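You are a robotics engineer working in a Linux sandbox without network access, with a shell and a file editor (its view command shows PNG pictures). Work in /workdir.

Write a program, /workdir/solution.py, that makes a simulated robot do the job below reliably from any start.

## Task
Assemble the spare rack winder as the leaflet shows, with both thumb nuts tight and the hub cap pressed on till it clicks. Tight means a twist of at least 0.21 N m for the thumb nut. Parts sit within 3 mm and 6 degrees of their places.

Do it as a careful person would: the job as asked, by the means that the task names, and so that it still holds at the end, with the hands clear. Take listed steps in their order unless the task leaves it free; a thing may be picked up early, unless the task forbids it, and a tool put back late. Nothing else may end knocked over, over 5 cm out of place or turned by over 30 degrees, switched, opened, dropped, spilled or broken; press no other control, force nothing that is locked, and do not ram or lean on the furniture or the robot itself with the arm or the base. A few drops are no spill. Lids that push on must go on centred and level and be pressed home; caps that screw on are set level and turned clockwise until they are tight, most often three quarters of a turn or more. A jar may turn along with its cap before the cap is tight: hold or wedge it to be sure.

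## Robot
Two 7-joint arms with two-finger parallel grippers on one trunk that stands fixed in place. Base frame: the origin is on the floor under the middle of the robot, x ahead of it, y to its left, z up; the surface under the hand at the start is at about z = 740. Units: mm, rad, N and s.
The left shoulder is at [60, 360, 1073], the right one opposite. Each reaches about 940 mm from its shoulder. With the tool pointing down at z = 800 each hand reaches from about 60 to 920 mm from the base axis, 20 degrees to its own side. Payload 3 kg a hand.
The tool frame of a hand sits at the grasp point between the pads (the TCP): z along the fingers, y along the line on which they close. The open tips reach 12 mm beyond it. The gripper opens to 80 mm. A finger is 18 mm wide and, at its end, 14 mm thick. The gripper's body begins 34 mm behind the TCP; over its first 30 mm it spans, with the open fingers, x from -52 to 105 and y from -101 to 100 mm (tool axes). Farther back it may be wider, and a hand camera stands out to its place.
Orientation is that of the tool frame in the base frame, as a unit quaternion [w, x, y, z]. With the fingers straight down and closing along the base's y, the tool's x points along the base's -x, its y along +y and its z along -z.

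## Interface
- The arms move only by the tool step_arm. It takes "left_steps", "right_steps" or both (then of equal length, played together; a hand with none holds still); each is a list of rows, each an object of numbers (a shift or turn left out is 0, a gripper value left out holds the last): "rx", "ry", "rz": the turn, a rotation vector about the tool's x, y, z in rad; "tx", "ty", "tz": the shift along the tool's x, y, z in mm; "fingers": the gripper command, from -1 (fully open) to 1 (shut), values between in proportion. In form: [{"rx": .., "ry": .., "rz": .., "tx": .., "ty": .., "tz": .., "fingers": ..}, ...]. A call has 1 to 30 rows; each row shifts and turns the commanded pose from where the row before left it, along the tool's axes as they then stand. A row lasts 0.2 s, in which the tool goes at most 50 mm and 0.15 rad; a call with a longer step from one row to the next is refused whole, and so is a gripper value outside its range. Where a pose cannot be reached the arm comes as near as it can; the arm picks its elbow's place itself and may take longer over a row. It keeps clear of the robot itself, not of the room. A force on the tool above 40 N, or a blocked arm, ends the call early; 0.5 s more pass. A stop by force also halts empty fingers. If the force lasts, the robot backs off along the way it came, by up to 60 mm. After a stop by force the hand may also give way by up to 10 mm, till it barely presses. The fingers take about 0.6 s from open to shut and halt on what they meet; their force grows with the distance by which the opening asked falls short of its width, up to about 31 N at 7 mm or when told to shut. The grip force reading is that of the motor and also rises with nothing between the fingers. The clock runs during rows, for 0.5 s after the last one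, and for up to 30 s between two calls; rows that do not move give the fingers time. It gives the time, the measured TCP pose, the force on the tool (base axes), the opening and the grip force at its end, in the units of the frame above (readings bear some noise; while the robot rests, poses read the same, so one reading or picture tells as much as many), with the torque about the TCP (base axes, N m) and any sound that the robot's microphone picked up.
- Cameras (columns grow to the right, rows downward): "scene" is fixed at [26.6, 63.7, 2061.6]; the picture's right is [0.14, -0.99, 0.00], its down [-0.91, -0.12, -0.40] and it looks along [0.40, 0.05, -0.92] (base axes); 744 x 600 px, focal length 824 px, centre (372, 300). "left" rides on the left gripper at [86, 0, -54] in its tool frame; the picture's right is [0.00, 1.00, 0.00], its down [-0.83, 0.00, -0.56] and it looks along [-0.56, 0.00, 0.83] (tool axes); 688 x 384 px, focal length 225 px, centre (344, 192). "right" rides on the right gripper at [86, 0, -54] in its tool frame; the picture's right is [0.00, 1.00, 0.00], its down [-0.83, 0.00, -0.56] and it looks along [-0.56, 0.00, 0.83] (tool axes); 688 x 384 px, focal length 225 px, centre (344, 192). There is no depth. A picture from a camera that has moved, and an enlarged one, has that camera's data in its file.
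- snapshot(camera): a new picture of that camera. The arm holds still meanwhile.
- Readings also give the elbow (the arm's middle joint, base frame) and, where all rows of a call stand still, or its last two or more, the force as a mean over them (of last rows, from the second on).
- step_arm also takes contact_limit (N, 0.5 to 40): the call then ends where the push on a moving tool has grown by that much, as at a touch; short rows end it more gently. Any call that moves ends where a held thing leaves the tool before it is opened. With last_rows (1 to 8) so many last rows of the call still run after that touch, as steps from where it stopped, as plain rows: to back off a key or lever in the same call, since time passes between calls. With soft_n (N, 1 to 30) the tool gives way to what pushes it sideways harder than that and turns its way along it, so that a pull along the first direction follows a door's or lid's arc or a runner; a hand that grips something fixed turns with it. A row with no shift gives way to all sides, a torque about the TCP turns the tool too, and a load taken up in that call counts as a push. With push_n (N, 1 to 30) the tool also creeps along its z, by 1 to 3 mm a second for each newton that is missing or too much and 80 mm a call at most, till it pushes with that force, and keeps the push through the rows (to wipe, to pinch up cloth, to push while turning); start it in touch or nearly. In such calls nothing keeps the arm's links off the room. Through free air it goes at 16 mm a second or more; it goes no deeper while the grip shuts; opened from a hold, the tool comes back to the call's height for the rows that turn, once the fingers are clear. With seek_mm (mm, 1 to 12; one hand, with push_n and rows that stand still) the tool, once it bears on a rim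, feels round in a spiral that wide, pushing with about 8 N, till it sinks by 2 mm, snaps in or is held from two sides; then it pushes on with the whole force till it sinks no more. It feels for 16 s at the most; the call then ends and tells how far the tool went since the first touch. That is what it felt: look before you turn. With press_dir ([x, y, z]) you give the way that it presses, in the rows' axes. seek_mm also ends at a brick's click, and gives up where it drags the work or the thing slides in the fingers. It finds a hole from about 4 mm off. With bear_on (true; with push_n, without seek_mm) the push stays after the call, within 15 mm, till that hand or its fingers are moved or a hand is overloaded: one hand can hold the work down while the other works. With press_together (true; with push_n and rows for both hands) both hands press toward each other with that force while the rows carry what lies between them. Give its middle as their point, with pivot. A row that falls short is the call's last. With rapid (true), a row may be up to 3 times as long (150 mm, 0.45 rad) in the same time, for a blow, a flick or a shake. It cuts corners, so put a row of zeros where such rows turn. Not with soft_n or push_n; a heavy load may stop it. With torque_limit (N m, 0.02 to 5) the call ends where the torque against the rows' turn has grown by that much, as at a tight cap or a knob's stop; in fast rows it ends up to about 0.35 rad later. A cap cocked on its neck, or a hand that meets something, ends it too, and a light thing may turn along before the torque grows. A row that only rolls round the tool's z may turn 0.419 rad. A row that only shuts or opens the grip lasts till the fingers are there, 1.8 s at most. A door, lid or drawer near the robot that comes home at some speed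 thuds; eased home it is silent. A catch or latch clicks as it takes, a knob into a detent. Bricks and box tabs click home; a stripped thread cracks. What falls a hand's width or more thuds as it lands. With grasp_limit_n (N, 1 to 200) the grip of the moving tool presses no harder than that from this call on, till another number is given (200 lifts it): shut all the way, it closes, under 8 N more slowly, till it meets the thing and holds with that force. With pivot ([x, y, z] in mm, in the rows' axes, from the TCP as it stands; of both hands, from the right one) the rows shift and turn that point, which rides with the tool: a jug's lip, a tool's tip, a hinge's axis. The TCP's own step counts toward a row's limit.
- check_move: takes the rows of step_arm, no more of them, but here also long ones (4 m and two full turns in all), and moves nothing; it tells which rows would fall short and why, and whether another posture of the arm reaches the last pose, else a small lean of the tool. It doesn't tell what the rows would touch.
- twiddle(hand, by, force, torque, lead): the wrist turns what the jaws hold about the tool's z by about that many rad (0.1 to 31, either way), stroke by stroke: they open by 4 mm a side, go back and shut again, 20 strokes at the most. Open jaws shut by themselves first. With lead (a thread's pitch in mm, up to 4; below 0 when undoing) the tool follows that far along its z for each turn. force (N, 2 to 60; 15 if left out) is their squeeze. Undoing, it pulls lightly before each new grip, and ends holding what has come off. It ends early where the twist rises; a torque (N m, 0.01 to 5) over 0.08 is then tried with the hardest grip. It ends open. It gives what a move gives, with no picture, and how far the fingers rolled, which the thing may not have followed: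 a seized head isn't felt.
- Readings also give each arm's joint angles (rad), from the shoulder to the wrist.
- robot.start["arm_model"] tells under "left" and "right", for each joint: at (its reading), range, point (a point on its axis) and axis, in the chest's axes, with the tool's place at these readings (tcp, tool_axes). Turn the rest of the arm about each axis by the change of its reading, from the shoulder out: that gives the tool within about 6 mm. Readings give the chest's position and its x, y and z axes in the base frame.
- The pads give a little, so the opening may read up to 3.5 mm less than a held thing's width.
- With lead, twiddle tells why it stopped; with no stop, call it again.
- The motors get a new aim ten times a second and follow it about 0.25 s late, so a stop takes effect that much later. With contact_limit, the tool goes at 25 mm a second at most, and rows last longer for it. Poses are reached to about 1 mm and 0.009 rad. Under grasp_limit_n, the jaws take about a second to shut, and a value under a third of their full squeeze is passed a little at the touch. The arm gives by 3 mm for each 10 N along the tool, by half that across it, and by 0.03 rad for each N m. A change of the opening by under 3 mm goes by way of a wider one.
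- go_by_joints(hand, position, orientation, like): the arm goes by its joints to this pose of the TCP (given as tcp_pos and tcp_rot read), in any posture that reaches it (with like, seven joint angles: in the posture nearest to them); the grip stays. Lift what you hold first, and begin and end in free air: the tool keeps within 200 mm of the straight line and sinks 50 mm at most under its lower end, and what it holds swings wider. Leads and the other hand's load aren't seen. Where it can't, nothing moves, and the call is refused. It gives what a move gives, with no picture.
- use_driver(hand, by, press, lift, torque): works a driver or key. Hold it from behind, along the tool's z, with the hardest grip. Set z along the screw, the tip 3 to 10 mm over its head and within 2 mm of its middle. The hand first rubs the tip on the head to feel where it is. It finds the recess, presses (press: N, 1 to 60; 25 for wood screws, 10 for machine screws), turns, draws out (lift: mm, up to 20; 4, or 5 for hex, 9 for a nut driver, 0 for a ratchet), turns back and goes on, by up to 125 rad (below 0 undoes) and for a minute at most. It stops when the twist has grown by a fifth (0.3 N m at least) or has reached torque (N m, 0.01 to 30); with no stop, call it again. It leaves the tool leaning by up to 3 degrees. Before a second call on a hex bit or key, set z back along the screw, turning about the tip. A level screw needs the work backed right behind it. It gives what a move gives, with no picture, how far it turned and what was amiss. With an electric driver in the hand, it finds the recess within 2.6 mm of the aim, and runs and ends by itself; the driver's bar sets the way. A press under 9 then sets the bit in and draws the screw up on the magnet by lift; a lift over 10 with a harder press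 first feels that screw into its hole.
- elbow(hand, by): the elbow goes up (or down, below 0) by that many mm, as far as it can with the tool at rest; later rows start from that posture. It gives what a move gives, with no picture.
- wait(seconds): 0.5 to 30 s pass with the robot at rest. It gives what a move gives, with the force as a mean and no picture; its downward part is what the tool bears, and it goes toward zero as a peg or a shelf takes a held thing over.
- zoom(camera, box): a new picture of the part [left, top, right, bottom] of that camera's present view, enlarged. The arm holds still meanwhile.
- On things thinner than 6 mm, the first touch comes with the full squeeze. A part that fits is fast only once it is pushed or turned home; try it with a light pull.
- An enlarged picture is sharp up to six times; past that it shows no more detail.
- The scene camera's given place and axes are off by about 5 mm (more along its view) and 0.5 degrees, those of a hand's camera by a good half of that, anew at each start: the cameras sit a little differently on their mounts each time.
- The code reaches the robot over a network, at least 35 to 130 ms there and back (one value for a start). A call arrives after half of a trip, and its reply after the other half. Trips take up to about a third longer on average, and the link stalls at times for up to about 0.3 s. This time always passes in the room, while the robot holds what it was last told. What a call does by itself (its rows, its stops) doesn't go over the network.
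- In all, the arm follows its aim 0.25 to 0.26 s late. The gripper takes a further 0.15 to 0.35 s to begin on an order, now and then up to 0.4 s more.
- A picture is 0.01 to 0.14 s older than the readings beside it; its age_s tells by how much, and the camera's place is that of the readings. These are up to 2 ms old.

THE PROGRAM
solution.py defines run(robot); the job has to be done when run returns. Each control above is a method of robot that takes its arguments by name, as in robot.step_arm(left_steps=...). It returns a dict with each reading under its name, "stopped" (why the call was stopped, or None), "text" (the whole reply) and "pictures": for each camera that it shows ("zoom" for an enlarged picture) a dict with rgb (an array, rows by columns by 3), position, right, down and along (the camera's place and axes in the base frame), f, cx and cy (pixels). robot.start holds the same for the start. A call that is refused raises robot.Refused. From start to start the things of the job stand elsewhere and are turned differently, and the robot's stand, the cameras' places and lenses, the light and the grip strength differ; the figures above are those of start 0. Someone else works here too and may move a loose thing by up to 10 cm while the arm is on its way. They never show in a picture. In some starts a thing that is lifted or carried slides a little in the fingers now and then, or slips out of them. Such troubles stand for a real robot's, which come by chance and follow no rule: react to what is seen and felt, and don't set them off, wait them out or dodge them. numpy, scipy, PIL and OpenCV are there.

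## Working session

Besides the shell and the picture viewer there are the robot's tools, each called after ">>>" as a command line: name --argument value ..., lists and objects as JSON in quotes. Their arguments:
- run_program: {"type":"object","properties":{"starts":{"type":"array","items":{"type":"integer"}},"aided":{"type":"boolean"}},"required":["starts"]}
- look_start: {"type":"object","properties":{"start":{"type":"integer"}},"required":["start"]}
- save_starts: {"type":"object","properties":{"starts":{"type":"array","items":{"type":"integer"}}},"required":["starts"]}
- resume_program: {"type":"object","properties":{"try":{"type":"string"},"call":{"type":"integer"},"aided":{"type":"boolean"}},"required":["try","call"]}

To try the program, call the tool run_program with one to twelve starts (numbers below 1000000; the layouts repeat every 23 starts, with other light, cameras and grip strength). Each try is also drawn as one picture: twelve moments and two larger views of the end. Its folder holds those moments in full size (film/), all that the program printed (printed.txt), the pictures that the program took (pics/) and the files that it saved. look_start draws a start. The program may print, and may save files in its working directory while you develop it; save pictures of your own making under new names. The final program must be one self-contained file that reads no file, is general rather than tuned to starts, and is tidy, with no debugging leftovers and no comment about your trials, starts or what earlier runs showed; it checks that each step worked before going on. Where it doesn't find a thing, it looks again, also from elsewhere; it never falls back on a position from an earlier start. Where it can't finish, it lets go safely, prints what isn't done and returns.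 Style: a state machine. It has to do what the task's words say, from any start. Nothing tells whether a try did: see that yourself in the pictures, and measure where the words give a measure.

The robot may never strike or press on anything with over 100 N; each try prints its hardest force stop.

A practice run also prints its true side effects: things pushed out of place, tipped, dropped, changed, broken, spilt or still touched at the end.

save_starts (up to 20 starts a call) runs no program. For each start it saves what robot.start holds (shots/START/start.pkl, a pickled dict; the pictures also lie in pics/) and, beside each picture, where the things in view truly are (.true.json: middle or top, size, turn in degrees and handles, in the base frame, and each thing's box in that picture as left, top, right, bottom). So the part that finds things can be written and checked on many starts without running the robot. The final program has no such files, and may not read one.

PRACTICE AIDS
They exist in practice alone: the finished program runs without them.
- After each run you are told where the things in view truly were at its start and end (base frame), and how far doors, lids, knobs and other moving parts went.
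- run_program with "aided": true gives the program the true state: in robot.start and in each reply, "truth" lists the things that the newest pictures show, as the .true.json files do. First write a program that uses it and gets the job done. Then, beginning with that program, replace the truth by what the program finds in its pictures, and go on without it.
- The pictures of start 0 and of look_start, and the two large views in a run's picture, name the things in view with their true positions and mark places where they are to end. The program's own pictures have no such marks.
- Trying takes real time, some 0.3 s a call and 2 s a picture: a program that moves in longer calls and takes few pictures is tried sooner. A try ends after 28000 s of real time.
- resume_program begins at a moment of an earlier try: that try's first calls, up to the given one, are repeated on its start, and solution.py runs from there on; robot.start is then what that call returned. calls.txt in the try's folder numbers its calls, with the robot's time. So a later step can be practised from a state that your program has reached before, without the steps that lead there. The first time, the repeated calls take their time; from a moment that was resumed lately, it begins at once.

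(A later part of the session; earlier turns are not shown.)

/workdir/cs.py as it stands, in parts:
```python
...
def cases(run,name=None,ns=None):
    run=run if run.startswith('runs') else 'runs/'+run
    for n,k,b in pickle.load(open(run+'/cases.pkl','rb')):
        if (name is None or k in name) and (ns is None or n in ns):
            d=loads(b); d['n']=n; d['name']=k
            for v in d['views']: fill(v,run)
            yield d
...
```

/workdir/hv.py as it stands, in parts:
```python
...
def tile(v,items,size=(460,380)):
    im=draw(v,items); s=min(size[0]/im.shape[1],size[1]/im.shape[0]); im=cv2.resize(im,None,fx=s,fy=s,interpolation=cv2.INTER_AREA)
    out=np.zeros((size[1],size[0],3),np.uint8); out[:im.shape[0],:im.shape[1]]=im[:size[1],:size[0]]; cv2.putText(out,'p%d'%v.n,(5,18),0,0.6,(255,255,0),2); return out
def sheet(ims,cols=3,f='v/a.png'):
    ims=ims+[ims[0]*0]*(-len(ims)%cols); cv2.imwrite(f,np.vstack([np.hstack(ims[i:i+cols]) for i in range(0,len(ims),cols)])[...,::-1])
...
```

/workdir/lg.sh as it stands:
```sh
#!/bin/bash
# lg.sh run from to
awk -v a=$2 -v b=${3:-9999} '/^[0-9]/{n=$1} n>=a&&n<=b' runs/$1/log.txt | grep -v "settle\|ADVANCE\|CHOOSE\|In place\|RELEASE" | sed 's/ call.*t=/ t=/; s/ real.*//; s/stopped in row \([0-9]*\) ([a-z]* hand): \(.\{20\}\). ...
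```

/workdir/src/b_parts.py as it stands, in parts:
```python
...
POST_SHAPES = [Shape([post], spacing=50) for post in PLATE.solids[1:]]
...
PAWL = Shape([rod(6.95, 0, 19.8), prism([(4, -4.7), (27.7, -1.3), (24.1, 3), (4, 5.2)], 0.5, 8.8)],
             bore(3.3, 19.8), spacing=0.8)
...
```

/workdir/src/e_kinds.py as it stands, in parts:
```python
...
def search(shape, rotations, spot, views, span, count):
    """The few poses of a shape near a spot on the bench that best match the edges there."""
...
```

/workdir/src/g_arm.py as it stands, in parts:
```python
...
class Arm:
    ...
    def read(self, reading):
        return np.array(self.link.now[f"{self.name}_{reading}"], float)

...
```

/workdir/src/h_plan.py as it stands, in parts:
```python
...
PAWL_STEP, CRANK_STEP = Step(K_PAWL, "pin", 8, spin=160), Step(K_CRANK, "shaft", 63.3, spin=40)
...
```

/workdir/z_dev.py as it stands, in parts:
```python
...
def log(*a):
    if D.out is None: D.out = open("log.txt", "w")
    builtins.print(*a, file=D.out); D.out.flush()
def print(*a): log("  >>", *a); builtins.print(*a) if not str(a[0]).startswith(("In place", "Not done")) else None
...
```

>>> run_program --starts '[277,278,280,283,284,285,286,290,293,294,297,298]' --aided true

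```text
start 277: the program ran to its end; ended at 1287 s after 787 calls; force stops 0; side effects: none; picture: runs/027_start277/film.png
truly, at the start (base frame, mm): wire drum middle [426.0, 211.0, 747.0], turned 41.0 degrees; wire drum middle [743.0, 91.0, 747.0], turned -104.0 degrees; large gear middle [865.0, 330.0, 749.0], turned -19.0 degrees; ratchet wheel middle [494.0, 33.0, 753.0], turned 166.0 degrees; small gear middle [577.0, 207.0, 759.0], turned -5.0 degrees; pawl middle [391.0, 386.0, 750.0], turned 36.0 degrees; spacer sleeve middle [380.0, -226.0, 764.0], turned -119.0 degrees; spacer sleeve middle [835.0, -302.0, 764.0], turned -142.0 degrees; cover plate middle [713.0, -240.0, 761.0], turned -90.0 degrees; crank handle middle [756.0, -120.0, 755.0], turned 148.0 degrees; thumb nut middle [444.0, -241.0, 747.0], turned -98.0 degrees; thumb nut middle [516.0, 89.0, 747.0], turned 17.0 degrees; hub cap middle [579.0, -344.0, 757.0], turned 46.0 degrees; beige parts board middle [643.0, -240.0, 755.0], turned -90.0 degrees; green parts board middle [631.0, 274.0, 744.0], turned -91.0 degrees; winder wall plate middle [618.0, 20.0, 792.0], turned -90.0 degrees
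truly, at the end (base frame, mm): wire drum middle [620.0, 41.0, 755.0], turned 11.0 degrees; wire drum middle [620.0, 40.0, 769.0], turned -148.0 degrees; large gear middle [620.0, 41.0, 785.0], turned -42.0 degrees; ratchet wheel middle [620.0, -4.0, 761.0], turned 151.0 degrees; small gear middle [620.0, -4.0, 784.0], turned -23.0 degrees; pawl middle [593.0, -19.0, 758.0], turned -110.0 degrees; spacer sleeve middle [620.0, 93.0, 772.0], turned -90.0 degrees; spacer sleeve middle [620.0, -51.0, 772.0], turned -95.0 degrees; cover plate middle [620.0, 20.0, 799.0], turned -90.0 degrees; crank handle middle [645.0, -35.0, 837.0], turned -51.0 degrees; thumb nut middle [620.0, -51.0, 811.0], turned -103.0 degrees; thumb nut middle [620.0, 93.0, 811.0], turned -15.0 degrees; hub cap middle [620.0, -4.0, 842.0], turned 79.0 degrees; red t-shirt middle [690.0, 524.0, 776.0]; yellow t-shirt middle [706.0, -484.0, 776.0]; white wash tub middle [698.0, 528.0, 762.0], turned 90.0 degrees
end: left 0 states 195 calls 787 real 1887 cpu 153

start 278: the program ran to its end; ended at 1362 s after 834 calls; force stops 0; side effects: none; picture: runs/027_start278/film.png
truly, at the start (base frame, mm): wire drum middle [527.0, 287.0, 754.0], turned -46.0 degrees; wire drum middle [406.0, 176.0, 747.0], turned -83.0 degrees; large gear middle [756.0, 298.0, 758.0], turned 134.0 degrees; ratchet wheel middle [652.0, 111.0, 762.0], turned -20.0 degrees; small gear middle [552.0, 214.0, 759.0], turned 153.0 degrees; pawl middle [520.0, -77.0, 750.0], turned -46.0 degrees; spacer sleeve middle [723.0, -402.0, 773.0], turned 116.0 degrees; spacer sleeve middle [479.0, -368.0, 764.0], turned 11.0 degrees; cover plate middle [713.0, -290.0, 761.0], turned -90.0 degrees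; crank handle middle [522.0, -291.0, 754.0], turned 5.0 degrees; thumb nut middle [731.0, 40.0, 747.0], turned 145.0 degrees; thumb nut middle [823.0, -288.0, 747.0], turned 163.0 degrees; hub cap middle [545.0, -237.0, 757.0], turned -11.0 degrees; beige parts board middle [643.0, -290.0, 755.0], turned -90.0 degrees; yellow t-shirt middle [706.0, -534.0, 776.0]; blue wash tub middle [698.0, -538.0, 762.0], turned 90.0 degrees
truly, at the end (base frame, mm): wire drum middle [617.0, -5.0, 755.0], turned -120.0 degrees; wire drum middle [617.0, -5.0, 769.0], turned -110.0 degrees; large gear middle [617.0, -6.0, 785.0], turned 91.0 degrees; ratchet wheel middle [618.0, -50.0, 761.0], turned -27.0 degrees; small gear middle [618.0, -50.0, 784.0], turned 132.0 degrees; pawl middle [591.0, -65.0, 758.0], turned -107.0 degrees; spacer sleeve middle [618.0, -97.0, 772.0], turned -6.0 degrees; spacer sleeve middle [616.0, 47.0, 772.0], turned 44.0 degrees; cover plate middle [617.0, -24.0, 799.0], turned -89.0 degrees; crank handle middle [643.0, -82.0, 837.0], turned -51.0 degrees; thumb nut middle [616.0, 47.0, 811.0], turned 126.0 degrees; thumb nut middle [618.0, -97.0, 811.0], turned 158.0 degrees; hub cap middle [618.0, -50.0, 842.0], turned 2.0 degrees; red t-shirt middle [690.0, 474.0, 776.0]; yellow t-shirt middle [706.0, -534.0, 776.0]; blue wash tub middle [698.0, -538.0, 762.0], turned 90.0 degrees
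end: left 0 states 188 calls 834 real 2023 cpu 141

start 280: the program ran to its end; ended at 1287 s after 775 calls; force stops 0; side effects: none; picture: runs/027_start280/film.png
truly, at the start (base frame, mm): wire drum middle [521.0, 248.0, 753.0], turned 47.0 degrees; wire drum middle [426.0, 159.0, 747.0], turned -163.0 degrees; large gear middle [668.0, 255.0, 758.0], turned 6.0 degrees; ratchet wheel middle [492.0, 7.0, 753.0], turned -174.0 degrees; small gear middle [761.0, -37.0, 750.0], turned 73.0 degrees; pawl middle [741.0, 226.0, 759.0], turned 151.0 degrees; spacer sleeve middle [490.0, -391.0, 764.0], turned -149.0 degrees; spacer sleeve middle [490.0, -213.0, 764.0], turned -180.0 degrees; cover plate middle [713.0, -290.0, 761.0], turned -90.0 degrees; crank handle middle [719.0, -100.0, 749.0], turned -73.0 degrees; thumb nut middle [501.0, -92.0, 747.0], turned -99.0 degrees; thumb nut middle [453.0, -441.0, 747.0], turned -160.0 degrees; hub cap middle [495.0, -410.0, 750.0], turned -93.0 degrees; winder wall plate middle [618.0, -30.0, 792.0], turned -90.0 degrees; yellow t-shirt middle [706.0, -534.0, 776.0]; beige parts board middle [643.0, -290.0, 755.0], turned -90.0 degrees
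truly, at the end (base frame, mm): wire drum middle [619.0, -12.0, 755.0], turned -29.0 degrees; wire drum middle [619.0, -12.0, 769.0], turned 179.0 degrees; large gear middle [618.0, -12.0, 785.0], turned -26.0 degrees; ratchet wheel middle [618.0, -57.0, 761.0], turned -178.0 degrees; small gear middle [618.0, -57.0, 784.0], turned 69.0 degrees; pawl middle [592.0, -72.0, 758.0], turned -111.0 degrees; spacer sleeve middle [617.0, -104.0, 772.0], turned -131.0 degrees; spacer sleeve middle [619.0, 40.0, 772.0], turned -174.0 degrees; cover plate middle [618.0, -32.0, 799.0], turned -90.0 degrees; crank handle middle [644.0, -88.0, 837.0], turned -50.0 degrees; thumb nut middle [619.0, 40.0, 811.0], turned -119.0 degrees; thumb nut middle [618.0, -104.0, 811.0], turned -140.0 degrees; hub cap middle [618.0, -57.0, 842.0], turned 145.0 degrees; red t-shirt middle [690.0, 474.0, 776.0]; yellow t-shirt middle [706.0, -534.0, 776.0]; blue wash tub middle [698.0, -538.0, 762.0], turned 90.0 degrees
end: left 0 states 191 calls 775 real 1959 cpu 163

start 283: the program ran to its end; ended at 2345 s after 1380 calls; force stops 0; side effects: none; picture: runs/027_start283/film.png
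truly, at the start (base frame, mm): wire drum middle [750.0, 252.0, 756.0], turned 136.0 degrees; wire drum middle [587.0, 319.0, 747.0], turned 113.0 degrees; large gear middle [918.0, 381.0, 749.0], turned -142.0 degrees; ratchet wheel middle [581.0, 21.0, 753.0], turned 133.0 degrees; small gear middle [602.0, 155.0, 750.0], turned -153.0 degrees; pawl middle [828.0, 182.0, 745.0], turned -3.0 degrees; spacer sleeve middle [831.0, 79.0, 764.0], turned 90.0 degrees; spacer sleeve middle [599.0, -68.0, 764.0], turned 161.0 degrees; cover plate middle [813.0, -190.0, 761.0], turned -90.0 degrees; crank handle middle [619.0, -226.0, 754.0], turned 36.0 degrees; thumb nut middle [674.0, -78.0, 756.0], turned -67.0 degrees; thumb nut middle [775.0, -71.0, 756.0], turned 92.0 degrees; hub cap middle [759.0, -204.0, 757.0], turned -99.0 degrees; green parts board middle [743.0, 330.0, 744.0], turned -90.0 degrees; beige parts board middle [743.0, -190.0, 755.0], turned -90.0 degrees; winder wall plate middle [718.0, 70.0, 792.0], turned -90.0 degrees
truly, at the end (base frame, mm): wire drum middle [720.0, 96.0, 769.0], turned 118.0 degrees; wire drum middle [720.0, 96.0, 755.0], turned 157.0 degrees; large gear middle [720.0, 96.0, 785.0], turned -158.0 degrees; ratchet wheel middle [721.0, 51.0, 761.0], turned 137.0 degrees; small gear middle [721.0, 51.0, 784.0], turned -157.0 degrees; pawl middle [691.0, 36.0, 758.0], turned -87.0 degrees; spacer sleeve middle [719.0, 148.0, 772.0], turned 95.0 degrees; spacer sleeve middle [722.0, 4.0, 772.0], turned -142.0 degrees; cover plate middle [720.0, 76.0, 799.0], turned -89.0 degrees; crank handle middle [745.0, 19.0, 837.0], turned -52.0 degrees; thumb nut middle [721.0, 4.0, 811.0], turned -87.0 degrees; thumb nut middle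 [719.0, 148.0, 811.0], turned 38.0 degrees; hub cap middle [721.0, 51.0, 842.0], turned -70.0 degrees
The pawl is pushed to where it can be gripped.
The pawl is pushed to where it can be gripped.
The pawl is pushed to where it can be gripped.
The pawl is not where it seemed to be.
The large gear is pushed to where it can be gripped.
carry: the crank handle is no longer in the fingers
The crank handle has slipped out of the fingers.
recover: the right arm was stopped: stopped in row 1 (right hand): the held thing left the tool; the commanded pose is now the measured one
carry: the crank handle is no longer in the fingers
The crank handle has slipped out of the fingers.
recover: the right arm was stopped: stopped in row 1 (right hand): the held thing left the tool; the commanded pose is now the measured one
adjust: there is no way to take hold of the pawl on the pin
adjust: there is no way to take hold of the pawl on the pin
adjust: there is no way to take hold of the pawl on the pin
adjust: there is no way to take hold of the pawl on the pin
adjust: there is no way to take hold of the pawl on the pin
adjust: there is no way to take hold of the pawl on the pin
adjust: there is no way to take hold of the pawl on the pin
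adjust: there is no way to take hold of the pawl on the pin
adjust: there is no way to take hold of the pawl on the pin
adjust: there is no way to take hold of the pawl on the pin
adjust: there is no way to take hold of the pawl on the pin
adjust: there is no way to take hold of the pawl on the pin
adjust: there is no way to take hold of the pawl on the pin
adjust: there is no way to take hold of the pawl on the pin
adjust: there is no way to take hold of the pawl on the pin
adjust: there is no way to take hold of the pawl on the pin
adjust: there is no way to take hold of the pawl on the pin
adjust: there is no way to take hold of the pawl on the pin
adjust: there is no way to take hold of the pawl on the pin
adjust: there is no way to take hold of the pawl on the pin
adjust: there is no way to take hold of the pawl on the pin
adjust: there is no way to take hold of the pawl on the pin
adjust: there is no way to take hold of the pawl on the pin
adjust: there is no way to take hold of the pawl on the pin
adjust: there is no way to take hold of the pawl on the pin
adjust: there is no way to take hold of the pawl on the pin
adjust: there is no way to take hold of the pawl on the pin
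end: left 1 states 353 calls 1380 real 2925 cpu 286

start 284: the program ran to its end; ended at 1423 s after 828 calls; force stops 0; side effects: none; picture: runs/027_start284/film.png
truly, at the start (base frame, mm): wire drum middle [536.0, 196.0, 756.0], turned -10.0 degrees; wire drum middle [749.0, 189.0, 756.0], turned 12.0 degrees; large gear middle [734.0, 349.0, 758.0], turned 7.0 degrees; ratchet wheel middle [475.0, 94.0, 753.0], turned -144.0 degrees; small gear middle [739.0, -20.0, 750.0], turned -92.0 degrees; pawl middle [551.0, 293.0, 759.0], turned 108.0 degrees; spacer sleeve middle [517.0, -15.0, 764.0], turned 146.0 degrees; spacer sleeve middle [743.0, -61.0, 764.0], turned -169.0 degrees; cover plate middle [713.0, -240.0, 761.0], turned -90.0 degrees; crank handle middle [585.0, -332.0, 758.0], turned -165.0 degrees; thumb nut middle [601.0, -140.0, 756.0], turned 37.0 degrees; thumb nut middle [499.0, 34.0, 747.0], turned 175.0 degrees; hub cap middle [452.0, -164.0, 748.0], turned 30.0 degrees; green parts board middle [643.0, 280.0, 744.0], turned -90.0 degrees; beige parts board middle [643.0, -240.0, 755.0], turned -90.0 degrees; yellow t-shirt middle [706.0, -484.0, 776.0]
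truly, at the end (base frame, mm): wire drum middle [623.0, 41.0, 755.0], turned -29.0 degrees; wire drum middle [623.0, 41.0, 769.0], turned -64.0 degrees; large gear middle [623.0, 41.0, 785.0], turned -85.0 degrees; ratchet wheel middle [622.0, -4.0, 761.0], turned -165.0 degrees; small gear middle [622.0, -4.0, 784.0], turned -84.0 degrees; pawl middle [594.0, -19.0, 758.0], turned -105.0 degrees; spacer sleeve middle [623.0, 93.0, 772.0], turned 152.0 degrees; spacer sleeve middle [621.0, -51.0, 772.0], turned -146.0 degrees; cover plate middle [622.0, 22.0, 799.0], turned -91.0 degrees; crank handle middle [646.0, -36.0, 837.0], turned -53.0 degrees; thumb nut middle [621.0, -51.0, 811.0], turned 25.0 degrees; thumb nut middle [623.0, 93.0, 811.0], turned 151.0 degrees; hub cap middle [622.0, -4.0, 842.0], turned 41.0 degrees; red t-shirt middle [690.0, 524.0, 776.0]; yellow t-shirt middle [706.0, -484.0, 776.0]; white wash tub middle [698.0, 528.0, 762.0], turned 90.0 degrees
end: left 0 states 197 calls 828 real 2004 cpu 152

start 285: the program ran to its end; ended at 2448 s after 1314 calls; force stops 0; side effects: none; picture: runs/027_start285/film.png
truly, at the start (base frame, mm): wire drum middle [513.0, 139.0, 747.0], turned -51.0 degrees; wire drum middle [648.0, 297.0, 756.0], turned 61.0 degrees; large gear middle [793.0, 308.0, 758.0], turned -90.0 degrees; ratchet wheel middle [829.0, 29.0, 753.0], turned -175.0 degrees; small gear middle [628.0, -6.0, 750.0], turned -123.0 degrees; pawl middle [792.0, 190.0, 759.0], turned 159.0 degrees; spacer sleeve middle [664.0, -168.0, 773.0], turned 99.0 degrees; spacer sleeve middle [606.0, -291.0, 764.0], turned -69.0 degrees; cover plate middle [813.0, -290.0, 761.0], turned -90.0 degrees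; crank handle middle [612.0, -199.0, 754.0], turned 1.0 degrees; thumb nut middle [755.0, -179.0, 756.0], turned -14.0 degrees; thumb nut middle [613.0, -129.0, 747.0], turned -8.0 degrees; hub cap middle [698.0, -212.0, 757.0], turned -85.0 degrees; beige parts board middle [743.0, -290.0, 755.0], turned -90.0 degrees; yellow t-shirt middle [806.0, -534.0, 776.0]; green parts board middle [743.0, 230.0, 744.0], turned -90.0 degrees
truly, at the end (base frame, mm): wire drum middle [728.0, -6.0, 769.0], turned -93.0 degrees; wire drum middle [728.0, -7.0, 755.0], turned 37.0 degrees; large gear middle [728.0, -6.0, 785.0], turned 128.0 degrees; ratchet wheel middle [731.0, -51.0, 761.0], turned -175.0 degrees; small gear middle [731.0, -51.0, 784.0], turned -133.0 degrees; pawl middle [705.0, -69.0, 758.0], turned -105.0 degrees; spacer sleeve middle [725.0, 45.0, 772.0], turned 117.0 degrees; spacer sleeve middle [734.0, -98.0, 772.0], turned -46.0 degrees; cover plate middle [730.0, -27.0, 799.0], turned -86.0 degrees; crank handle middle [757.0, -82.0, 837.0], turned -49.0 degrees; thumb nut middle [734.0, -99.0, 811.0], turned -21.0 degrees; thumb nut middle [725.0, 45.0, 811.0], turned -25.0 degrees; hub cap middle [731.0, -52.0, 842.0], turned -52.0 degrees
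adjust: there is no way to take hold of the pawl on the pin
adjust: the right arm fell short
adjust: there is no way to take hold of the pawl on the pin
end: left 0 states 273 calls 1314 real 3027 cpu 210

start 286: the program ran to its end; ended at 1423 s after 844 calls; force stops 0; side effects: none; picture: runs/027_start286/film.png
truly, at the start (base frame, mm): wire drum middle [668.0, 216.0, 756.0], turned 113.0 degrees; wire drum middle [536.0, 201.0, 747.0], turned -135.0 degrees; large gear middle [599.0, 314.0, 749.0], turned -36.0 degrees; ratchet wheel middle [580.0, 55.0, 753.0], turned 150.0 degrees; small gear middle [617.0, 114.0, 750.0], turned 40.0 degrees; pawl middle [805.0, -24.0, 750.0], turned 165.0 degrees; spacer sleeve middle [590.0, -210.0, 764.0], turned 62.0 degrees; spacer sleeve middle [588.0, -368.0, 764.0], turned -151.0 degrees; cover plate middle [813.0, -240.0, 761.0], turned -90.0 degrees; crank handle middle [736.0, -235.0, 758.0], turned 177.0 degrees; thumb nut middle [593.0, -129.0, 747.0], turned 78.0 degrees; thumb nut middle [876.0, -277.0, 747.0], turned -117.0 degrees; hub cap middle [641.0, 20.0, 748.0], turned -44.0 degrees; beige parts board middle [743.0, -240.0, 755.0], turned -90.0 degrees; green parts board middle [743.0, 280.0, 744.0], turned -90.0 degrees; winder wall plate middle [718.0, 20.0, 792.0], turned -90.0 degrees
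truly, at the end (base frame, mm): wire drum middle [720.0, 44.0, 755.0], turned 99.0 degrees; wire drum middle [720.0, 44.0, 769.0], turned -143.0 degrees; large gear middle [720.0, 44.0, 785.0], turned -113.0 degrees; ratchet wheel middle [720.0, -1.0, 761.0], turned 152.0 degrees; small gear middle [720.0, -1.0, 784.0], turned 142.0 degrees; pawl middle [694.0, -17.0, 758.0], turned -112.0 degrees; spacer sleeve middle [720.0, 96.0, 772.0], turned 77.0 degrees; spacer sleeve middle [720.0, -48.0, 772.0], turned -125.0 degrees; cover plate middle [720.0, 24.0, 799.0], turned -90.0 degrees; crank handle middle [745.0, -33.0, 837.0], turned -52.0 degrees; thumb nut middle [720.0, 96.0, 811.0], turned 77.0 degrees; thumb nut middle [720.0, -48.0, 811.0], turned -123.0 degrees; hub cap middle [720.0, -1.0, 842.0], turned -45.0 degrees
carry: the left arm was stopped: stopped in row 8 (left hand): the held thing left the tool; the commanded pose is now the measured one
The small gear has slipped out of the fingers.
adjust: there is no way to take hold of the pawl on the pin
adjust: there is no way to take hold of the pawl on the pin
adjust: there is no way to take hold of the pawl on the pin
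end: left 0 states 212 calls 844 real 2038 cpu 161

start 290: the program ran to its end; ended at 1469 s after 881 calls; force stops 0; side effects: none; picture: runs/027_start290/film.png
truly, at the start (base frame, mm): wire drum middle [545.0, 274.0, 747.0], turned 25.0 degrees; wire drum middle [563.0, 382.0, 747.0], turned -96.0 degrees; large gear middle [848.0, 374.0, 758.0], turned 101.0 degrees; ratchet wheel middle [686.0, 343.0, 762.0], turned -173.0 degrees; small gear middle [575.0, 144.0, 750.0], turned -144.0 degrees; pawl middle [835.0, 73.0, 750.0], turned 167.0 degrees; spacer sleeve middle [665.0, -162.0, 773.0], turned -40.0 degrees; spacer sleeve middle [675.0, -200.0, 773.0], turned 26.0 degrees; cover plate middle [813.0, -190.0, 761.0], turned -90.0 degrees; crank handle middle [608.0, 53.0, 750.0], turned -58.0 degrees; thumb nut middle [726.0, -236.0, 756.0], turned -26.0 degrees; thumb nut middle [582.0, -79.0, 747.0], turned -100.0 degrees; hub cap middle [822.0, -12.0, 748.0], turned -171.0 degrees; beige parts board middle [743.0, -190.0, 755.0], turned -90.0 degrees; winder wall plate middle [718.0, 70.0, 792.0], turned -90.0 degrees; yellow t-shirt middle [806.0, -434.0, 776.0]
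truly, at the end (base frame, mm): wire drum middle [708.0, 100.0, 769.0], turned 40.0 degrees; wire drum middle [709.0, 99.0, 755.0], turned -121.0 degrees; large gear middle [708.0, 100.0, 785.0], turned 83.0 degrees; ratchet wheel middle [710.0, 55.0, 761.0], turned 170.0 degrees; small gear middle [710.0, 55.0, 784.0], turned -145.0 degrees; pawl middle [684.0, 39.0, 758.0], turned -106.0 degrees; spacer sleeve middle [707.0, 152.0, 772.0], turned -23.0 degrees; spacer sleeve middle [711.0, 8.0, 772.0], turned 39.0 degrees; cover plate middle [709.0, 81.0, 799.0], turned -88.0 degrees; crank handle middle [736.0, 25.0, 837.0], turned -49.0 degrees; thumb nut middle [712.0, 8.0, 811.0], turned -27.0 degrees; thumb nut middle [706.0, 152.0, 811.0], turned -96.0 degrees; hub cap middle [710.0, 55.0, 842.0], turned -152.0 degrees
The wire drum did not go on.
carry: the right arm was stopped: stopped in row 9 (right hand): the held thing left the tool; the commanded pose is now the measured one
The thumb nut has slipped out of the fingers.
carry: the right arm was stopped: stopped in row 12 (right hand): the held thing left the tool; the commanded pose is now the measured one
The thumb nut has slipped out of the fingers.
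The thumb nut on the right stud does not show.
The hub cap is moved to a free spot first.
carry: the left arm was stopped: stopped in row 7 (left hand): the held thing left the tool; the commanded pose is now the measured one
The crank handle has slipped out of the fingers.
end: left 0 states 214 calls 881 real 2180 cpu 208

start 293: the program ran to its end; ended at 1461 s after 860 calls; force stops 0; side effects: none; picture: runs/027_start293/film.png
truly, at the start (base frame, mm): wire drum middle [635.0, 340.0, 756.0], turned -148.0 degrees; wire drum middle [586.0, 133.0, 747.0], turned 58.0 degrees; large gear middle [656.0, 245.0, 758.0], turned 94.0 degrees; ratchet wheel middle [599.0, 55.0, 753.0], turned -24.0 degrees; small gear middle [769.0, 217.0, 759.0], turned 41.0 degrees; pawl middle [535.0, 288.0, 750.0], turned 148.0 degrees; spacer sleeve middle [660.0, -126.0, 773.0], turned -109.0 degrees; spacer sleeve middle [455.0, -219.0, 764.0], turned 133.0 degrees; cover plate middle [813.0, -240.0, 761.0], turned -90.0 degrees; crank handle middle [807.0, 77.0, 750.0], turned -85.0 degrees; thumb nut middle [570.0, -344.0, 747.0], turned -110.0 degrees; thumb nut middle [905.0, -292.0, 747.0], turned -163.0 degrees; hub cap middle [577.0, -60.0, 748.0], turned 135.0 degrees; beige parts board middle [743.0, -240.0, 755.0], turned -90.0 degrees; green parts board middle [743.0, 280.0, 744.0], turned -90.0 degrees; winder wall plate middle [718.0, 20.0, 792.0], turned -90.0 degrees
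truly, at the end (base frame, mm): wire drum middle [717.0, 41.0, 755.0], turned 140.0 degrees; wire drum middle [717.0, 42.0, 769.0], turned 64.0 degrees; large gear middle [717.0, 42.0, 785.0], turned 88.0 degrees; ratchet wheel middle [717.0, -4.0, 761.0], turned -43.0 degrees; small gear middle [717.0, -3.0, 784.0], turned 22.0 degrees; pawl middle [690.0, -18.0, 758.0], turned -109.0 degrees; spacer sleeve middle [716.0, 94.0, 772.0], turned -108.0 degrees; spacer sleeve middle [717.0, -50.0, 772.0], turned -177.0 degrees; cover plate middle [717.0, 22.0, 799.0], turned -90.0 degrees; crank handle middle [742.0, -34.0, 837.0], turned -51.0 degrees; thumb nut middle [717.0, -50.0, 811.0], turned -106.0 degrees; thumb nut middle [717.0, 94.0, 811.0], turned -159.0 degrees; hub cap middle [717.0, -3.0, 842.0], turned 140.0 degrees
end: left 0 states 204 calls 860 real 2032 cpu 165

start 294: the program ran to its end; ended at 1832 s after 1053 calls; force stops 0; side effects: none; picture: runs/027_start294/film.png
truly, at the start (base frame, mm): wire drum middle [461.0, 149.0, 747.0], turned 163.0 degrees; wire drum middle [590.0, 329.0, 756.0], turned -93.0 degrees; large gear middle [683.0, 314.0, 758.0], turned -79.0 degrees; ratchet wheel middle [852.0, 339.0, 753.0], turned 26.0 degrees; small gear middle [677.0, 206.0, 759.0], turned 88.0 degrees; pawl middle [444.0, 268.0, 750.0], turned -167.0 degrees; spacer sleeve middle [496.0, -26.0, 764.0], turned -16.0 degrees; spacer sleeve middle [560.0, -206.0, 773.0], turned -92.0 degrees; cover plate middle [713.0, -240.0, 761.0], turned -90.0 degrees; crank handle middle [721.0, -37.0, 750.0], turned -71.0 degrees; thumb nut middle [718.0, 68.0, 747.0], turned 134.0 degrees; thumb nut middle [422.0,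 -173.0, 747.0], turned -26.0 degrees; hub cap middle [796.0, -283.0, 748.0], turned 105.0 degrees; beige parts board middle [643.0, -240.0, 755.0], turned -90.0 degrees; green parts board middle [643.0, 280.0, 744.0], turned -90.0 degrees; yellow t-shirt middle [706.0, -484.0, 776.0]
truly, at the end (base frame, mm): wire drum middle [621.0, 45.0, 769.0], turned 119.0 degrees; wire drum middle [621.0, 45.0, 755.0], turned -106.0 degrees; large gear middle [621.0, 45.0, 785.0], turned -98.0 degrees; ratchet wheel middle [623.0, -1.0, 761.0], turned -12.0 degrees; small gear middle [622.0, 0.0, 784.0], turned 70.0 degrees; pawl middle [596.0, -16.0, 758.0], turned -108.0 degrees; spacer sleeve middle [620.0, 96.0, 772.0], turned -2.0 degrees; spacer sleeve middle [623.0, -47.0, 772.0], turned -86.0 degrees; cover plate middle [622.0, 25.0, 799.0], turned -89.0 degrees; crank handle middle [647.0, -32.0, 837.0], turned -51.0 degrees; thumb nut middle [620.0, 97.0, 811.0], turned 111.0 degrees; thumb nut middle [623.0, -47.0, 811.0], turned -32.0 degrees; hub cap middle [622.0, 0.0, 842.0], turned 127.0 degrees; red t-shirt middle [690.0, 524.0, 776.0]; yellow t-shirt middle [706.0, -484.0, 776.0]; white wash tub middle [698.0, 528.0, 762.0], turned 90.0 degrees
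The wire drum does not show under the hand.
The wire drum is not where it seemed to be.
end: left 0 states 230 calls 1053 real 2353 cpu 184

start 297: the program ran to its end; ended at 1640 s after 976 calls; force stops 0; side effects: none; picture: runs/027_start297/film.png
truly, at the start (base frame, mm): wire drum middle [502.0, 200.0, 747.0], turned -40.0 degrees; wire drum middle [519.0, 299.0, 747.0], turned 159.0 degrees; large gear middle [750.0, 192.0, 758.0], turned -1.0 degrees; ratchet wheel middle [839.0, 226.0, 762.0], turned -145.0 degrees; small gear middle [772.0, 296.0, 759.0], turned 31.0 degrees; pawl middle [824.0, 49.0, 750.0], turned 114.0 degrees; spacer sleeve middle [583.0, -162.0, 764.0], turned 132.0 degrees; spacer sleeve middle [649.0, -263.0, 773.0], turned 88.0 degrees; cover plate middle [813.0, -240.0, 761.0], turned -90.0 degrees; crank handle middle [852.0, -68.0, 754.0], turned 125.0 degrees; thumb nut middle [672.0, -218.0, 756.0], turned 107.0 degrees; thumb nut middle [619.0, -307.0, 753.0], turned 82.0 degrees; hub cap middle [763.0, -179.0, 757.0], turned -45.0 degrees; green parts board middle [743.0, 280.0, 744.0], turned -90.0 degrees; beige parts board middle [743.0, -240.0, 755.0], turned -90.0 degrees; winder wall plate middle [718.0, 20.0, 792.0], turned -90.0 degrees
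truly, at the end (base frame, mm): wire drum middle [720.0, 45.0, 769.0], turned -38.0 degrees; wire drum middle [720.0, 44.0, 755.0], turned 148.0 degrees; large gear middle [720.0, 45.0, 785.0], turned -8.0 degrees; ratchet wheel middle [723.0, 0.0, 761.0], turned -148.0 degrees; small gear middle [723.0, 0.0, 784.0], turned 23.0 degrees; pawl middle [698.0, -18.0, 758.0], turned -105.0 degrees; spacer sleeve middle [717.0, 96.0, 772.0], turned 146.0 degrees; spacer sleeve middle [726.0, -47.0, 772.0], turned 94.0 degrees; cover plate middle [722.0, 25.0, 799.0], turned -87.0 degrees; crank handle middle [750.0, -31.0, 837.0], turned -49.0 degrees; thumb nut middle [717.0, 96.0, 811.0], turned 115.0 degrees; thumb nut middle [726.0, -47.0, 811.0], turned 20.0 degrees; hub cap middle [723.0, -1.0, 842.0], turned -28.0 degrees
carry: the left arm was stopped: stopped in row 8 (left hand): the held thing left the tool; the commanded pose is now the measured one
The pawl has slipped out of the fingers.
end: left 0 states 218 calls 976 real 2202 cpu 184

start 298: the program ran to its end; ended at 1677 s after 990 calls; force stops 0; side effects: none; picture: runs/027_start298/film.png
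truly, at the start (base frame, mm): wire drum middle [673.0, 249.0, 756.0], turned 152.0 degrees; wire drum middle [480.0, 153.0, 747.0], turned 160.0 degrees; large gear middle [596.0, 384.0, 758.0], turned 159.0 degrees; ratchet wheel middle [477.0, 67.0, 753.0], turned -125.0 degrees; small gear middle [521.0, 307.0, 754.0], turned -159.0 degrees; pawl middle [776.0, 304.0, 745.0], turned 111.0 degrees; spacer sleeve middle [480.0, 14.0, 764.0], turned -128.0 degrees; spacer sleeve middle [450.0, -179.0, 764.0], turned -23.0 degrees; cover plate middle [713.0, -190.0, 761.0], turned -90.0 degrees; crank handle middle [584.0, -289.0, 758.0], turned 12.0 degrees; thumb nut middle [728.0, 110.0, 747.0], turned 135.0 degrees; thumb nut middle [736.0, 42.0, 747.0], turned 5.0 degrees; hub cap middle [537.0, -201.0, 757.0], turned 13.0 degrees; green parts board middle [643.0, 330.0, 744.0], turned -90.0 degrees; winder wall plate middle [618.0, 70.0, 792.0], turned -90.0 degrees; beige parts board middle [643.0, -190.0, 755.0], turned -90.0 degrees
truly, at the end (base frame, mm): wire drum middle [617.0, 97.0, 755.0], turned 138.0 degrees; wire drum middle [617.0, 97.0, 769.0], turned 145.0 degrees; large gear middle [617.0, 97.0, 785.0], turned 40.0 degrees; ratchet wheel middle [616.0, 52.0, 761.0], turned -133.0 degrees; small gear middle [616.0, 52.0, 784.0], turned 176.0 degrees; pawl middle [589.0, 37.0, 758.0], turned -107.0 degrees; spacer sleeve middle [617.0, 149.0, 772.0], turned -128.0 degrees; spacer sleeve middle [616.0, 5.0, 772.0], turned -6.0 degrees; cover plate middle [617.0, 77.0, 799.0], turned -91.0 degrees; crank handle middle [640.0, 20.0, 837.0], turned -53.0 degrees; thumb nut middle [617.0, 149.0, 811.0], turned 112.0 degrees; thumb nut middle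 [616.0, 5.0, 811.0], turned -46.0 degrees; hub cap middle [616.0, 52.0, 842.0], turned 29.0 degrees; red t-shirt middle [690.0, 574.0, 776.0]; yellow t-shirt middle [706.0, -434.0, 776.0]; white wash tub middle [698.0, 578.0, 762.0], turned 90.0 degrees
The fingers did not close on the small gear.
adjust: there is no way to take hold of the pawl on the pin
end: left 0 states 226 calls 990 real 2279 cpu 193
```

```bash
cd /workdir && cat > t.py <<'E'
import glob,re
for f in sorted(glob.glob('runs/02[1267]_*/log.txt')):
    L=open(f).read().split('\n'); cur='';out=[]
    for l in L:
        if re.match(r'\d',l):
            cur=l
            if 'pawl' in l and 'ADJUST' in l: out.append('A')
            if 'pawl' in l and 'ADVANCE' in l: out.append('|')
        if 'pawl' not in cur: continue
        if 'SCRIPT' in l: out.append('>'+l.split()[-1])
        if 'no way' in l: out.append('x')
        if l.startswith('    stop') and 'ADJUST' in cur: out.append('stop')
        if l.startswith('    mounted'):
            m=re.search(r'y(-?[\d.]+) L(\S+)',l).groups(); out.append('%.0f(%s)'%(float(m[0])%360,m[1][:3]))
    print(f[5:-8].ljust(13),' '.join(out)[:230])
E
python t.py; cat hv.py
```

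```text
021_start10   159(1.2) | 160(0.8) | 158(0.7) |
021_start12   160(1.1) | 160(0.7) | 161(0.7) |
021_start13   159(1.0) |
021_start14   159(1.0) | 159(0.7) | 161(0.7) |
021_start15   161(1.2) | 162(0.8) |
021_start2    158(1.1) | 160(0.7) | 160(0.8) |
021_start22   160(1.2) | 161(0.7) | 161(0.7) |
021_start4    160(1.1) | 159(0.8) | 159(0.7) |
021_start6    159(0.8) | 159(0.8) | 159(0.7) |
021_start7    159(1.1) | 160(0.8) | 161(0.7) |
021_start8    161(1.1) | 162(0.8) | 162(0.7) |
021_start9    158(0.8) | 158(0.8) | 158(0.8) |
022_start115  157(1.2) | 160(0.8) | 160(0.7) |
022_start116  160(1.1) | 160(0.8) | 161(0.7) |
022_start118  158(1.2) | 159(0.8) | 161(0.7) |
022_start120  159(1.1) | 160(0.8) | 162(0.7) |
022_start128  159(1.1) | 158(1.1) | 159(0.8) |
022_start130  166(1.2) A 159(1.1) | 160(0.7) | 160(0.7) |
022_start131  158(0.7) | 158(0.8) | 157(0.7) |
022_start132  160(0.7) | 160(0.7) | 161(0.7) |
022_start133  160(1.2) | 160(0.7) | 161(0.8) |
022_start134  157(1.2) A stop 165(1.1) A stop 158(1.1) | 160(0.7) | 159(0.8) |
022_start135  161(0.8) | 161(0.7) | 162(0.7) |
022_start136  159(1.2) | 159(0.8) | 161(0.7) |
026_start232  159(1.1) | 160(0.7) | 159(0.8) |
026_start234  160(1.1) | 159(0.8) | 159(0.8) |
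026_start236  158(1.2) | 158(0.8) | 159(0.6) |
026_start237  159(1.1) |
026_start238  161(1.1) | 161(0.8) | 161(0.7) |
026_start239  159(0.7) | 159(0.7) | 159(0.7) |
026_start240  160(1.2) | 160(0.7) | 153(0.6) A x 152(0.6) A x 152(0.6) A x 153(0.6) A x 152(0.5) A x 152(0.6) A x 152(0.5) A x 152(0.5) A x 152(0.5) A x 152(0.5) A x 152(0.5) A x 152(0.5) A x 152(0.5) A x 152(0.5) A x 152(0.6) A x 152(0.6) A x 
026_start241  161(0.8) | 160(0.8) | 160(0.7) |
026_start242  160(1.1) | 161(0.7) | 162(0.7) |
026_start244  161(1.2) | 161(0.8) | 162(0.7) |
026_start249  159(1.1) | 160(0.8) | 159(0.7) |
026_start252  159(0.8) | 159(0.7) | 160(0.7) |
027_start277  160(1.1) | 160(0.8) | 159(0.7) | >172 159(0.7) A stop 159(0.7) A stop 159(0.8) A stop 161(0.7) A stop 161(0.7) A stop 158(0.7) A stop 159(0.7) A stop 161(0.7) A 172(0.7) | >160 172(0.7) A stop 171(0.8) A stop 172(0.7) A stop 171(0
027_start278  160(1.1) | 161(0.7) | 161(0.7) | >172 161(0.7) A stop 159(0.7) A stop 159(0.7) A stop 161(0.7) A stop 161(0.7) A stop 159(0.7) A stop 159(0.8) A stop 161(0.6) A stop 162(0.7) A 169(0.7) | >160 169(0.7) A 167(0.7) A stop 167(0.7) A
027_start280  158(1.1) | 158(0.8) | 159(0.7) | >172 160(0.7) A stop 158(0.7) A stop 159(0.8) A 167(0.7) A 171(0.7) | >160 171(0.7) A stop 157(0.8) A stop 157(0.8) |
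027_start283  160(1.1) | 162(0.7) | 161(0.7) | >172 161(0.7) A stop 160(0.8) A stop 160(0.7) A stop 162(0.6) A stop 162(0.7) A stop 160(0.8) A stop 162(0.7) A stop 161(0.8) A stop 162(0.6) A stop 160(0.8) A stop 161(0.6) A stop 162(0.7) A stop 
027_start284  157(1.1) | 160(0.8) | 160(0.7) | >172 160(0.7) A stop 158(0.7) A stop 159(0.8) A stop 160(0.7) A stop 160(0.7) A stop 158(0.7) A stop 159(0.7) A stop 160(0.7) A stop 160(0.7) A stop 158(0.7) A stop 159(0.6) A stop 160(0.7) A stop 
027_start285  159(0.8) | 159(0.8) | 160(0.7) | >172 160(0.7) A stop 159(0.7) A stop 158(0.7) A stop 160(0.7) A stop 159(0.7) A stop 158(0.7) A stop 158(0.8) A x 159(0.7) A stop 160(0.7) A stop 159(0.7) A stop 160(0.7) A stop 158(0.7) A stop 160
027_start286  160(1.2) | 162(0.7) | 162(0.7) | >172 162(0.7) A stop 160(0.7) A stop 160(0.7) A stop 162(0.7) A stop 162(0.7) A stop 160(0.7) A stop 160(0.6) A 178(0.7) A x 178(0.7) A x 178(0.7) A 171(0.7) | >160 171(0.7) A x 170(0.7) A 157(0.8)
027_start290  163(1.1) | 162(0.6) | 164(0.7) A stop 161(0.7) | >172 161(0.7) A 174(0.7) | >160 175(0.7) A stop 175(0.7) A stop 160(0.7) |
027_start293  161(0.8) | 161(0.8) | 159(0.7) | >172 159(0.7) A stop 159(0.7) A stop 158(0.7) A stop 161(0.7) A stop 160(0.7) A stop 159(0.7) A 174(0.8) | >160 174(0.8) A stop 171(0.8) A stop 171(0.8) A stop 171(0.7) A stop 171(0.7) A stop 172(0
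027_start294  160(0.8) | 159(0.8) | 160(0.7) | >172 160(0.7) A stop 158(0.7) A stop 159(0.8) A stop 160(0.7) A stop 160(0.7) A stop 158(0.8) A stop 159(0.8) A stop 160(0.7) A stop 160(0.7) A stop 159(0.7) A 172(0.8) | >160 172(0.7) A 157(0.8) A
027_start297  158(1.2) | 159(0.8) | 160(0.7) | >172 160(0.7) A stop 158(0.8) A stop 160(0.7) A stop 158(0.8) A stop 160(0.7) A stop 159(0.8) A stop 160(0.7) A stop 158(0.8) A stop 158(0.8) A stop 160(0.7) A stop 158(0.7) A stop 160(0.7) A stop 
027_start298  158(0.8) | 158(0.7) | 158(0.7) | >172 158(0.7) A stop 156(0.7) A stop 157(0.7) A stop 159(0.7) A stop 159(0.6) A stop 156(0.7) A stop 157(0.7) A stop 159(0.7) A stop 161(0.5) 161(0.3) 156(0.2) A stop 150(0.7) A stop 158(0.6) A sto
"""python hv.py run kind n1 n2 ... : draws the cases"""
from cs import *
def tile(v,items,size=(460,380)):
    im=draw(v,items); s=min(size[0]/im.shape[1],size[1]/im.shape[0]); im=cv2.resize(im,None,fx=s,fy=s,interpolation=cv2.INTER_AREA)
    out=np.zeros((size[1],size[0],3),np.uint8); out[:im.shape[0],:im.shape[1]]=im[:size[1],:size[0]]; cv2.putText(out,'p%d'%v.n,(5,18),0,0.6,(255,255,0),2); return out
def sheet(ims,cols=3,f='v/a.png'):
    ims=ims+[ims[0]*0]*(-len(ims)%cols); cv2.imwrite(f,np.vstack([np.hstack(ims[i:i+cols]) for i in range(0,len(ims),cols)])[...,::-1])
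if __name__=='__main__':
    ims=[]; seen=set()
    for d in list(cases(sys.argv[1],sys.argv[2].split(','),[int(a) for a in sys.argv[3:]]))[::-1]:
        r=d['result']; it=[(PLATE,r[0])] if d['name']=='plate' else [t.body for t in r] if d['name']=='survey' else [(r.kind.shape,r.where)]
        for v in d['views'][::-1]:
            if v.n not in seen: seen.add(v.n); ims.append(tile(v,it))
    sheet(ims[::-1],4 if len(ims)>6 else 3)
```

```bash
cd /workdir && for r in 277 290 284; do n=$(grep -B1 "SCRIPT pawl to 172" runs/027_start$r/log.txt | head -1 | cut -d' ' -f1); echo == $r; W=170 ./lg.sh 027_start$r $((n-5)) $((n+7)); done; grep "mounted" runs/027_start284/log.txt | tail -4;  grep "mounted" runs/027_start298/log.txt | tail -2; grep "mounted" runs/027_start290/log.txt | tail -1; grep "mounted" runs/027_start286/log.txt | tail -1; grep "mounted" runs/027_start280/log.txt | tail -1
```

```text
== 277
162 CHECK [crank handle on the shaft] t=943
 plate p614 moved [ 0. -0.3] yaw -90.92 m0.84
 mounted p613 [25. 0. 62.3] t[0. 0.1] y40.4 L0.80
165 CHECK [pawl on the pin] t=944
 plate p617 moved [-0.1 0.2] yaw -90.80 m0.83
 mounted p616 [ 50. -30. 9.] t[0. 0.] y158.7 L0.76
 SCRIPT pawl to 172
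 plate p620 moved [ 0. -0.] yaw -90.81 m0.83
 mounted p619 [ 50. -30. 9.] t[0. 0.] y158.6 L0.76
167 ADJUST [pawl on the pin] t=949
 stop: r7 the force on the too [577.7 -29.7 771.9] [-0.1 -0.1 0.1]
168 CHECK [pawl on the pin] t=967
 plate p632 moved [ 0.2 -0.1] yaw -90.85 m0.83
 mounted p631 [ 50. -30. 9.1] t[0. 0.] y158.7 L0.77
169 ADJUST [pawl on the pin] t=973
 stop: r7 the force on the too [576.3 -29.2 772.6] [-0.2 -0.8 0.1]
170 CHECK [pawl on the pin] t=998
 plate p647 moved [0.4 0.5] yaw -90.74 m0.83
 mounted p646 [ 50. -29.9 8.5] t[-0. 0.1] y159.3 L0.80
171 ADJUST [pawl on the pin] t=1005
 stop: r9 the force on the too [577.4 -29.5 772.3] [0.8 0.4 0.5]
172 CHECK [pawl on the pin] t=1024
 plate p659 moved [0.3 0.1] yaw -90.73 m0.76
 mounted p658 [ 50. -30. 9.1] t[-0. 0.] y160.9 L0.79
173 ADJUST [pawl on the pin] t=1027
 stop: r8 the force on the too [581.1 -30.4 773.3] [ 0. -0.2 -0.2]
== 290
200 CHECK [pawl on the pin] t=1343
 plate p815 moved [-0.2 0.2] yaw -87.80 m0.77
 mounted p814 [ 49.9 -30. 9.2] t[-0.1 0. ] y163.5 L0.71
201 ADJUST [pawl on the pin] t=1346
 stop: r7 the force on the too [671.3 26.8 771.8] [-0.3 0.5 1.4]
202 CHECK [pawl on the pin] t=1367
 plate p828 moved [0.1 0.2] yaw -87.76 m0.83
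 mounted p827 [ 50. -29.9 8.4] t[0. 0.1] y160.8 L0.73
 SCRIPT pawl to 172
 plate p831 moved [-0.2 -0.2] yaw -87.75 m0.83
 mounted p830 [ 50. -29.9 8.4] t[0. 0.1] y161.0 L0.74
204 ADJUST [pawl on the pin] t=1374
206 CHECK [pawl on the pin] t=1404
 plate p847 moved [0.3 0. ] yaw -87.74 m0.84
 mounted p846 [ 50. -29.9 9. ] t[-0. 0.1] y174.5 L0.76
 SCRIPT pawl to 160
 plate p850 moved [-0. 0.] yaw -87.69 m0.84
 mounted p849 [ 50. -29.9 8.9] t[-0. 0.1] y174.6 L0.78
208 ADJUST [pawl on the pin] t=1411
 stop: r6 the force on the too [672. 29.2 772.6] [ 0.1 -0.1 -1.3]
209 CHECK [pawl on the pin] t=1432
 plate p865 moved [0.2 0.1] yaw -87.67 m0.84
 mounted p864 [ 50. -29.9 9.1] t[0. 0.1] y174.6 L0.78
210 ADJUST [pawl on the pin] t=1438
 stop: r4 the force on the too [674.9 27.9 774.1] [-0.6 -1.2 1.8]
== 284
154 CHECK [crank handle on the shaft] t=923
 plate p589 moved [ 0.1 -0.1] yaw -91.39 m0.78
 mounted p588 [25. 0. 63.1] t[0.1 0.1] y38.1 L1.01
157 CHECK [pawl on the pin] t=925
 plate p592 moved [-0.3 0.2] yaw -91.40 m0.72
 mounted p591 [ 50.1 -30. 9. ] t[0.1 0. ] y159.8 L0.74
 SCRIPT pawl to 172
 plate p595 moved [ 0.1 -0.2] yaw -91.47 m0.71
 mounted p594 [ 50.1 -30. 8.9] t[0.1 0. ] y159.8 L0.75
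159 ADJUST [pawl on the pin] t=929
 stop: r8 the force on the too [579.3 -25.8 772.7] [ 1.5 -0.5 0.8]
160 CHECK [pawl on the pin] t=950
 plate p607 moved [ 0.8 -0.6] yaw -91.04 m0.85
 mounted p606 [ 50. -29.9 8.9] t[0. 0.1] y158.3 L0.76
161 ADJUST [pawl on the pin] t=956
 stop: r7 the force on the too [578.8 -27.2 772.8] [-0.2 0.2 -0.5]
162 CHECK [pawl on the pin] t=979
 plate p620 moved [1. 0.5] yaw -90.81 m0.81
 mounted p619 [ 50. -29.9 8.6] t[-0. 0.1] y158.8 L0.81
163 ADJUST [pawl on the pin] t=985
 stop: r8 the force on the too [583.7 -31.4 772.9] [0.3 0.1 0.4]
164 CHECK [pawl on the pin] t=1006
 plate p633 moved [0.2 0.4] yaw -90.91 m0.75
 mounted p632 [ 50. -30. 9.1] t[-0. 0.] y160.2 L0.76
165 ADJUST [pawl on the pin] t=1009
 stop: r7 the force on the too [579.2 -28.4 772.2] [ 0.4 -0.9 0.7]
    mounted p787 [ 50.  -30.    8.5] t[-0. -0.] y172.6 L0.80 0.2s
    mounted p801 [ 50.  -30.    8.6] t[ 0. -0.] y165.4 L0.82 0.3s
    mounted p812 [ 50.  -30.    8.4] t[ 0. -0.] y165.1 L0.82 0.5s
    mounted p826 [ 50.  -30.    8.9] t[ 0.  -0.1] y164.8 L0.81 0.3s
    mounted p973 [ 50.  -29.9   8.4] t[-0.   0.1] y171.3 L0.76 0.3s
    mounted p988 [ 50. -30.   9.] t[-0.  0.] y162.4 L0.75 0.3s
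    mounted p879 [ 50.  -30.    9.4] t[0. 0.] y160.2 L0.75 0.3s
    mounted p842 [ 50.  -30.    8.7] t[ 0. -0.] y156.7 L0.80 0.4s
    mounted p773 [ 50.  -29.9   8.4] t[-0.   0.1] y157.0 L0.80 0.4s
```

```bash
cd /workdir && export OMP_NUM_THREADS=1 && cat > t.py <<'E'
from hv import *
ims=[]
for run in ('027_start277','027_start284','027_start290'):
    ds=[d for d in cases(run,['mounted']) if d['step'] is PAWL_STEP]
    for d in (ds[0],ds[2]):
        ims.append(tile(d['views'][0],[(PAWL,d['result'].where),(POST_SHAPES[-1],d['plate'])],(620,480)))
sheet(ims,3)
E
python t.py
```

```text
(no output)
```

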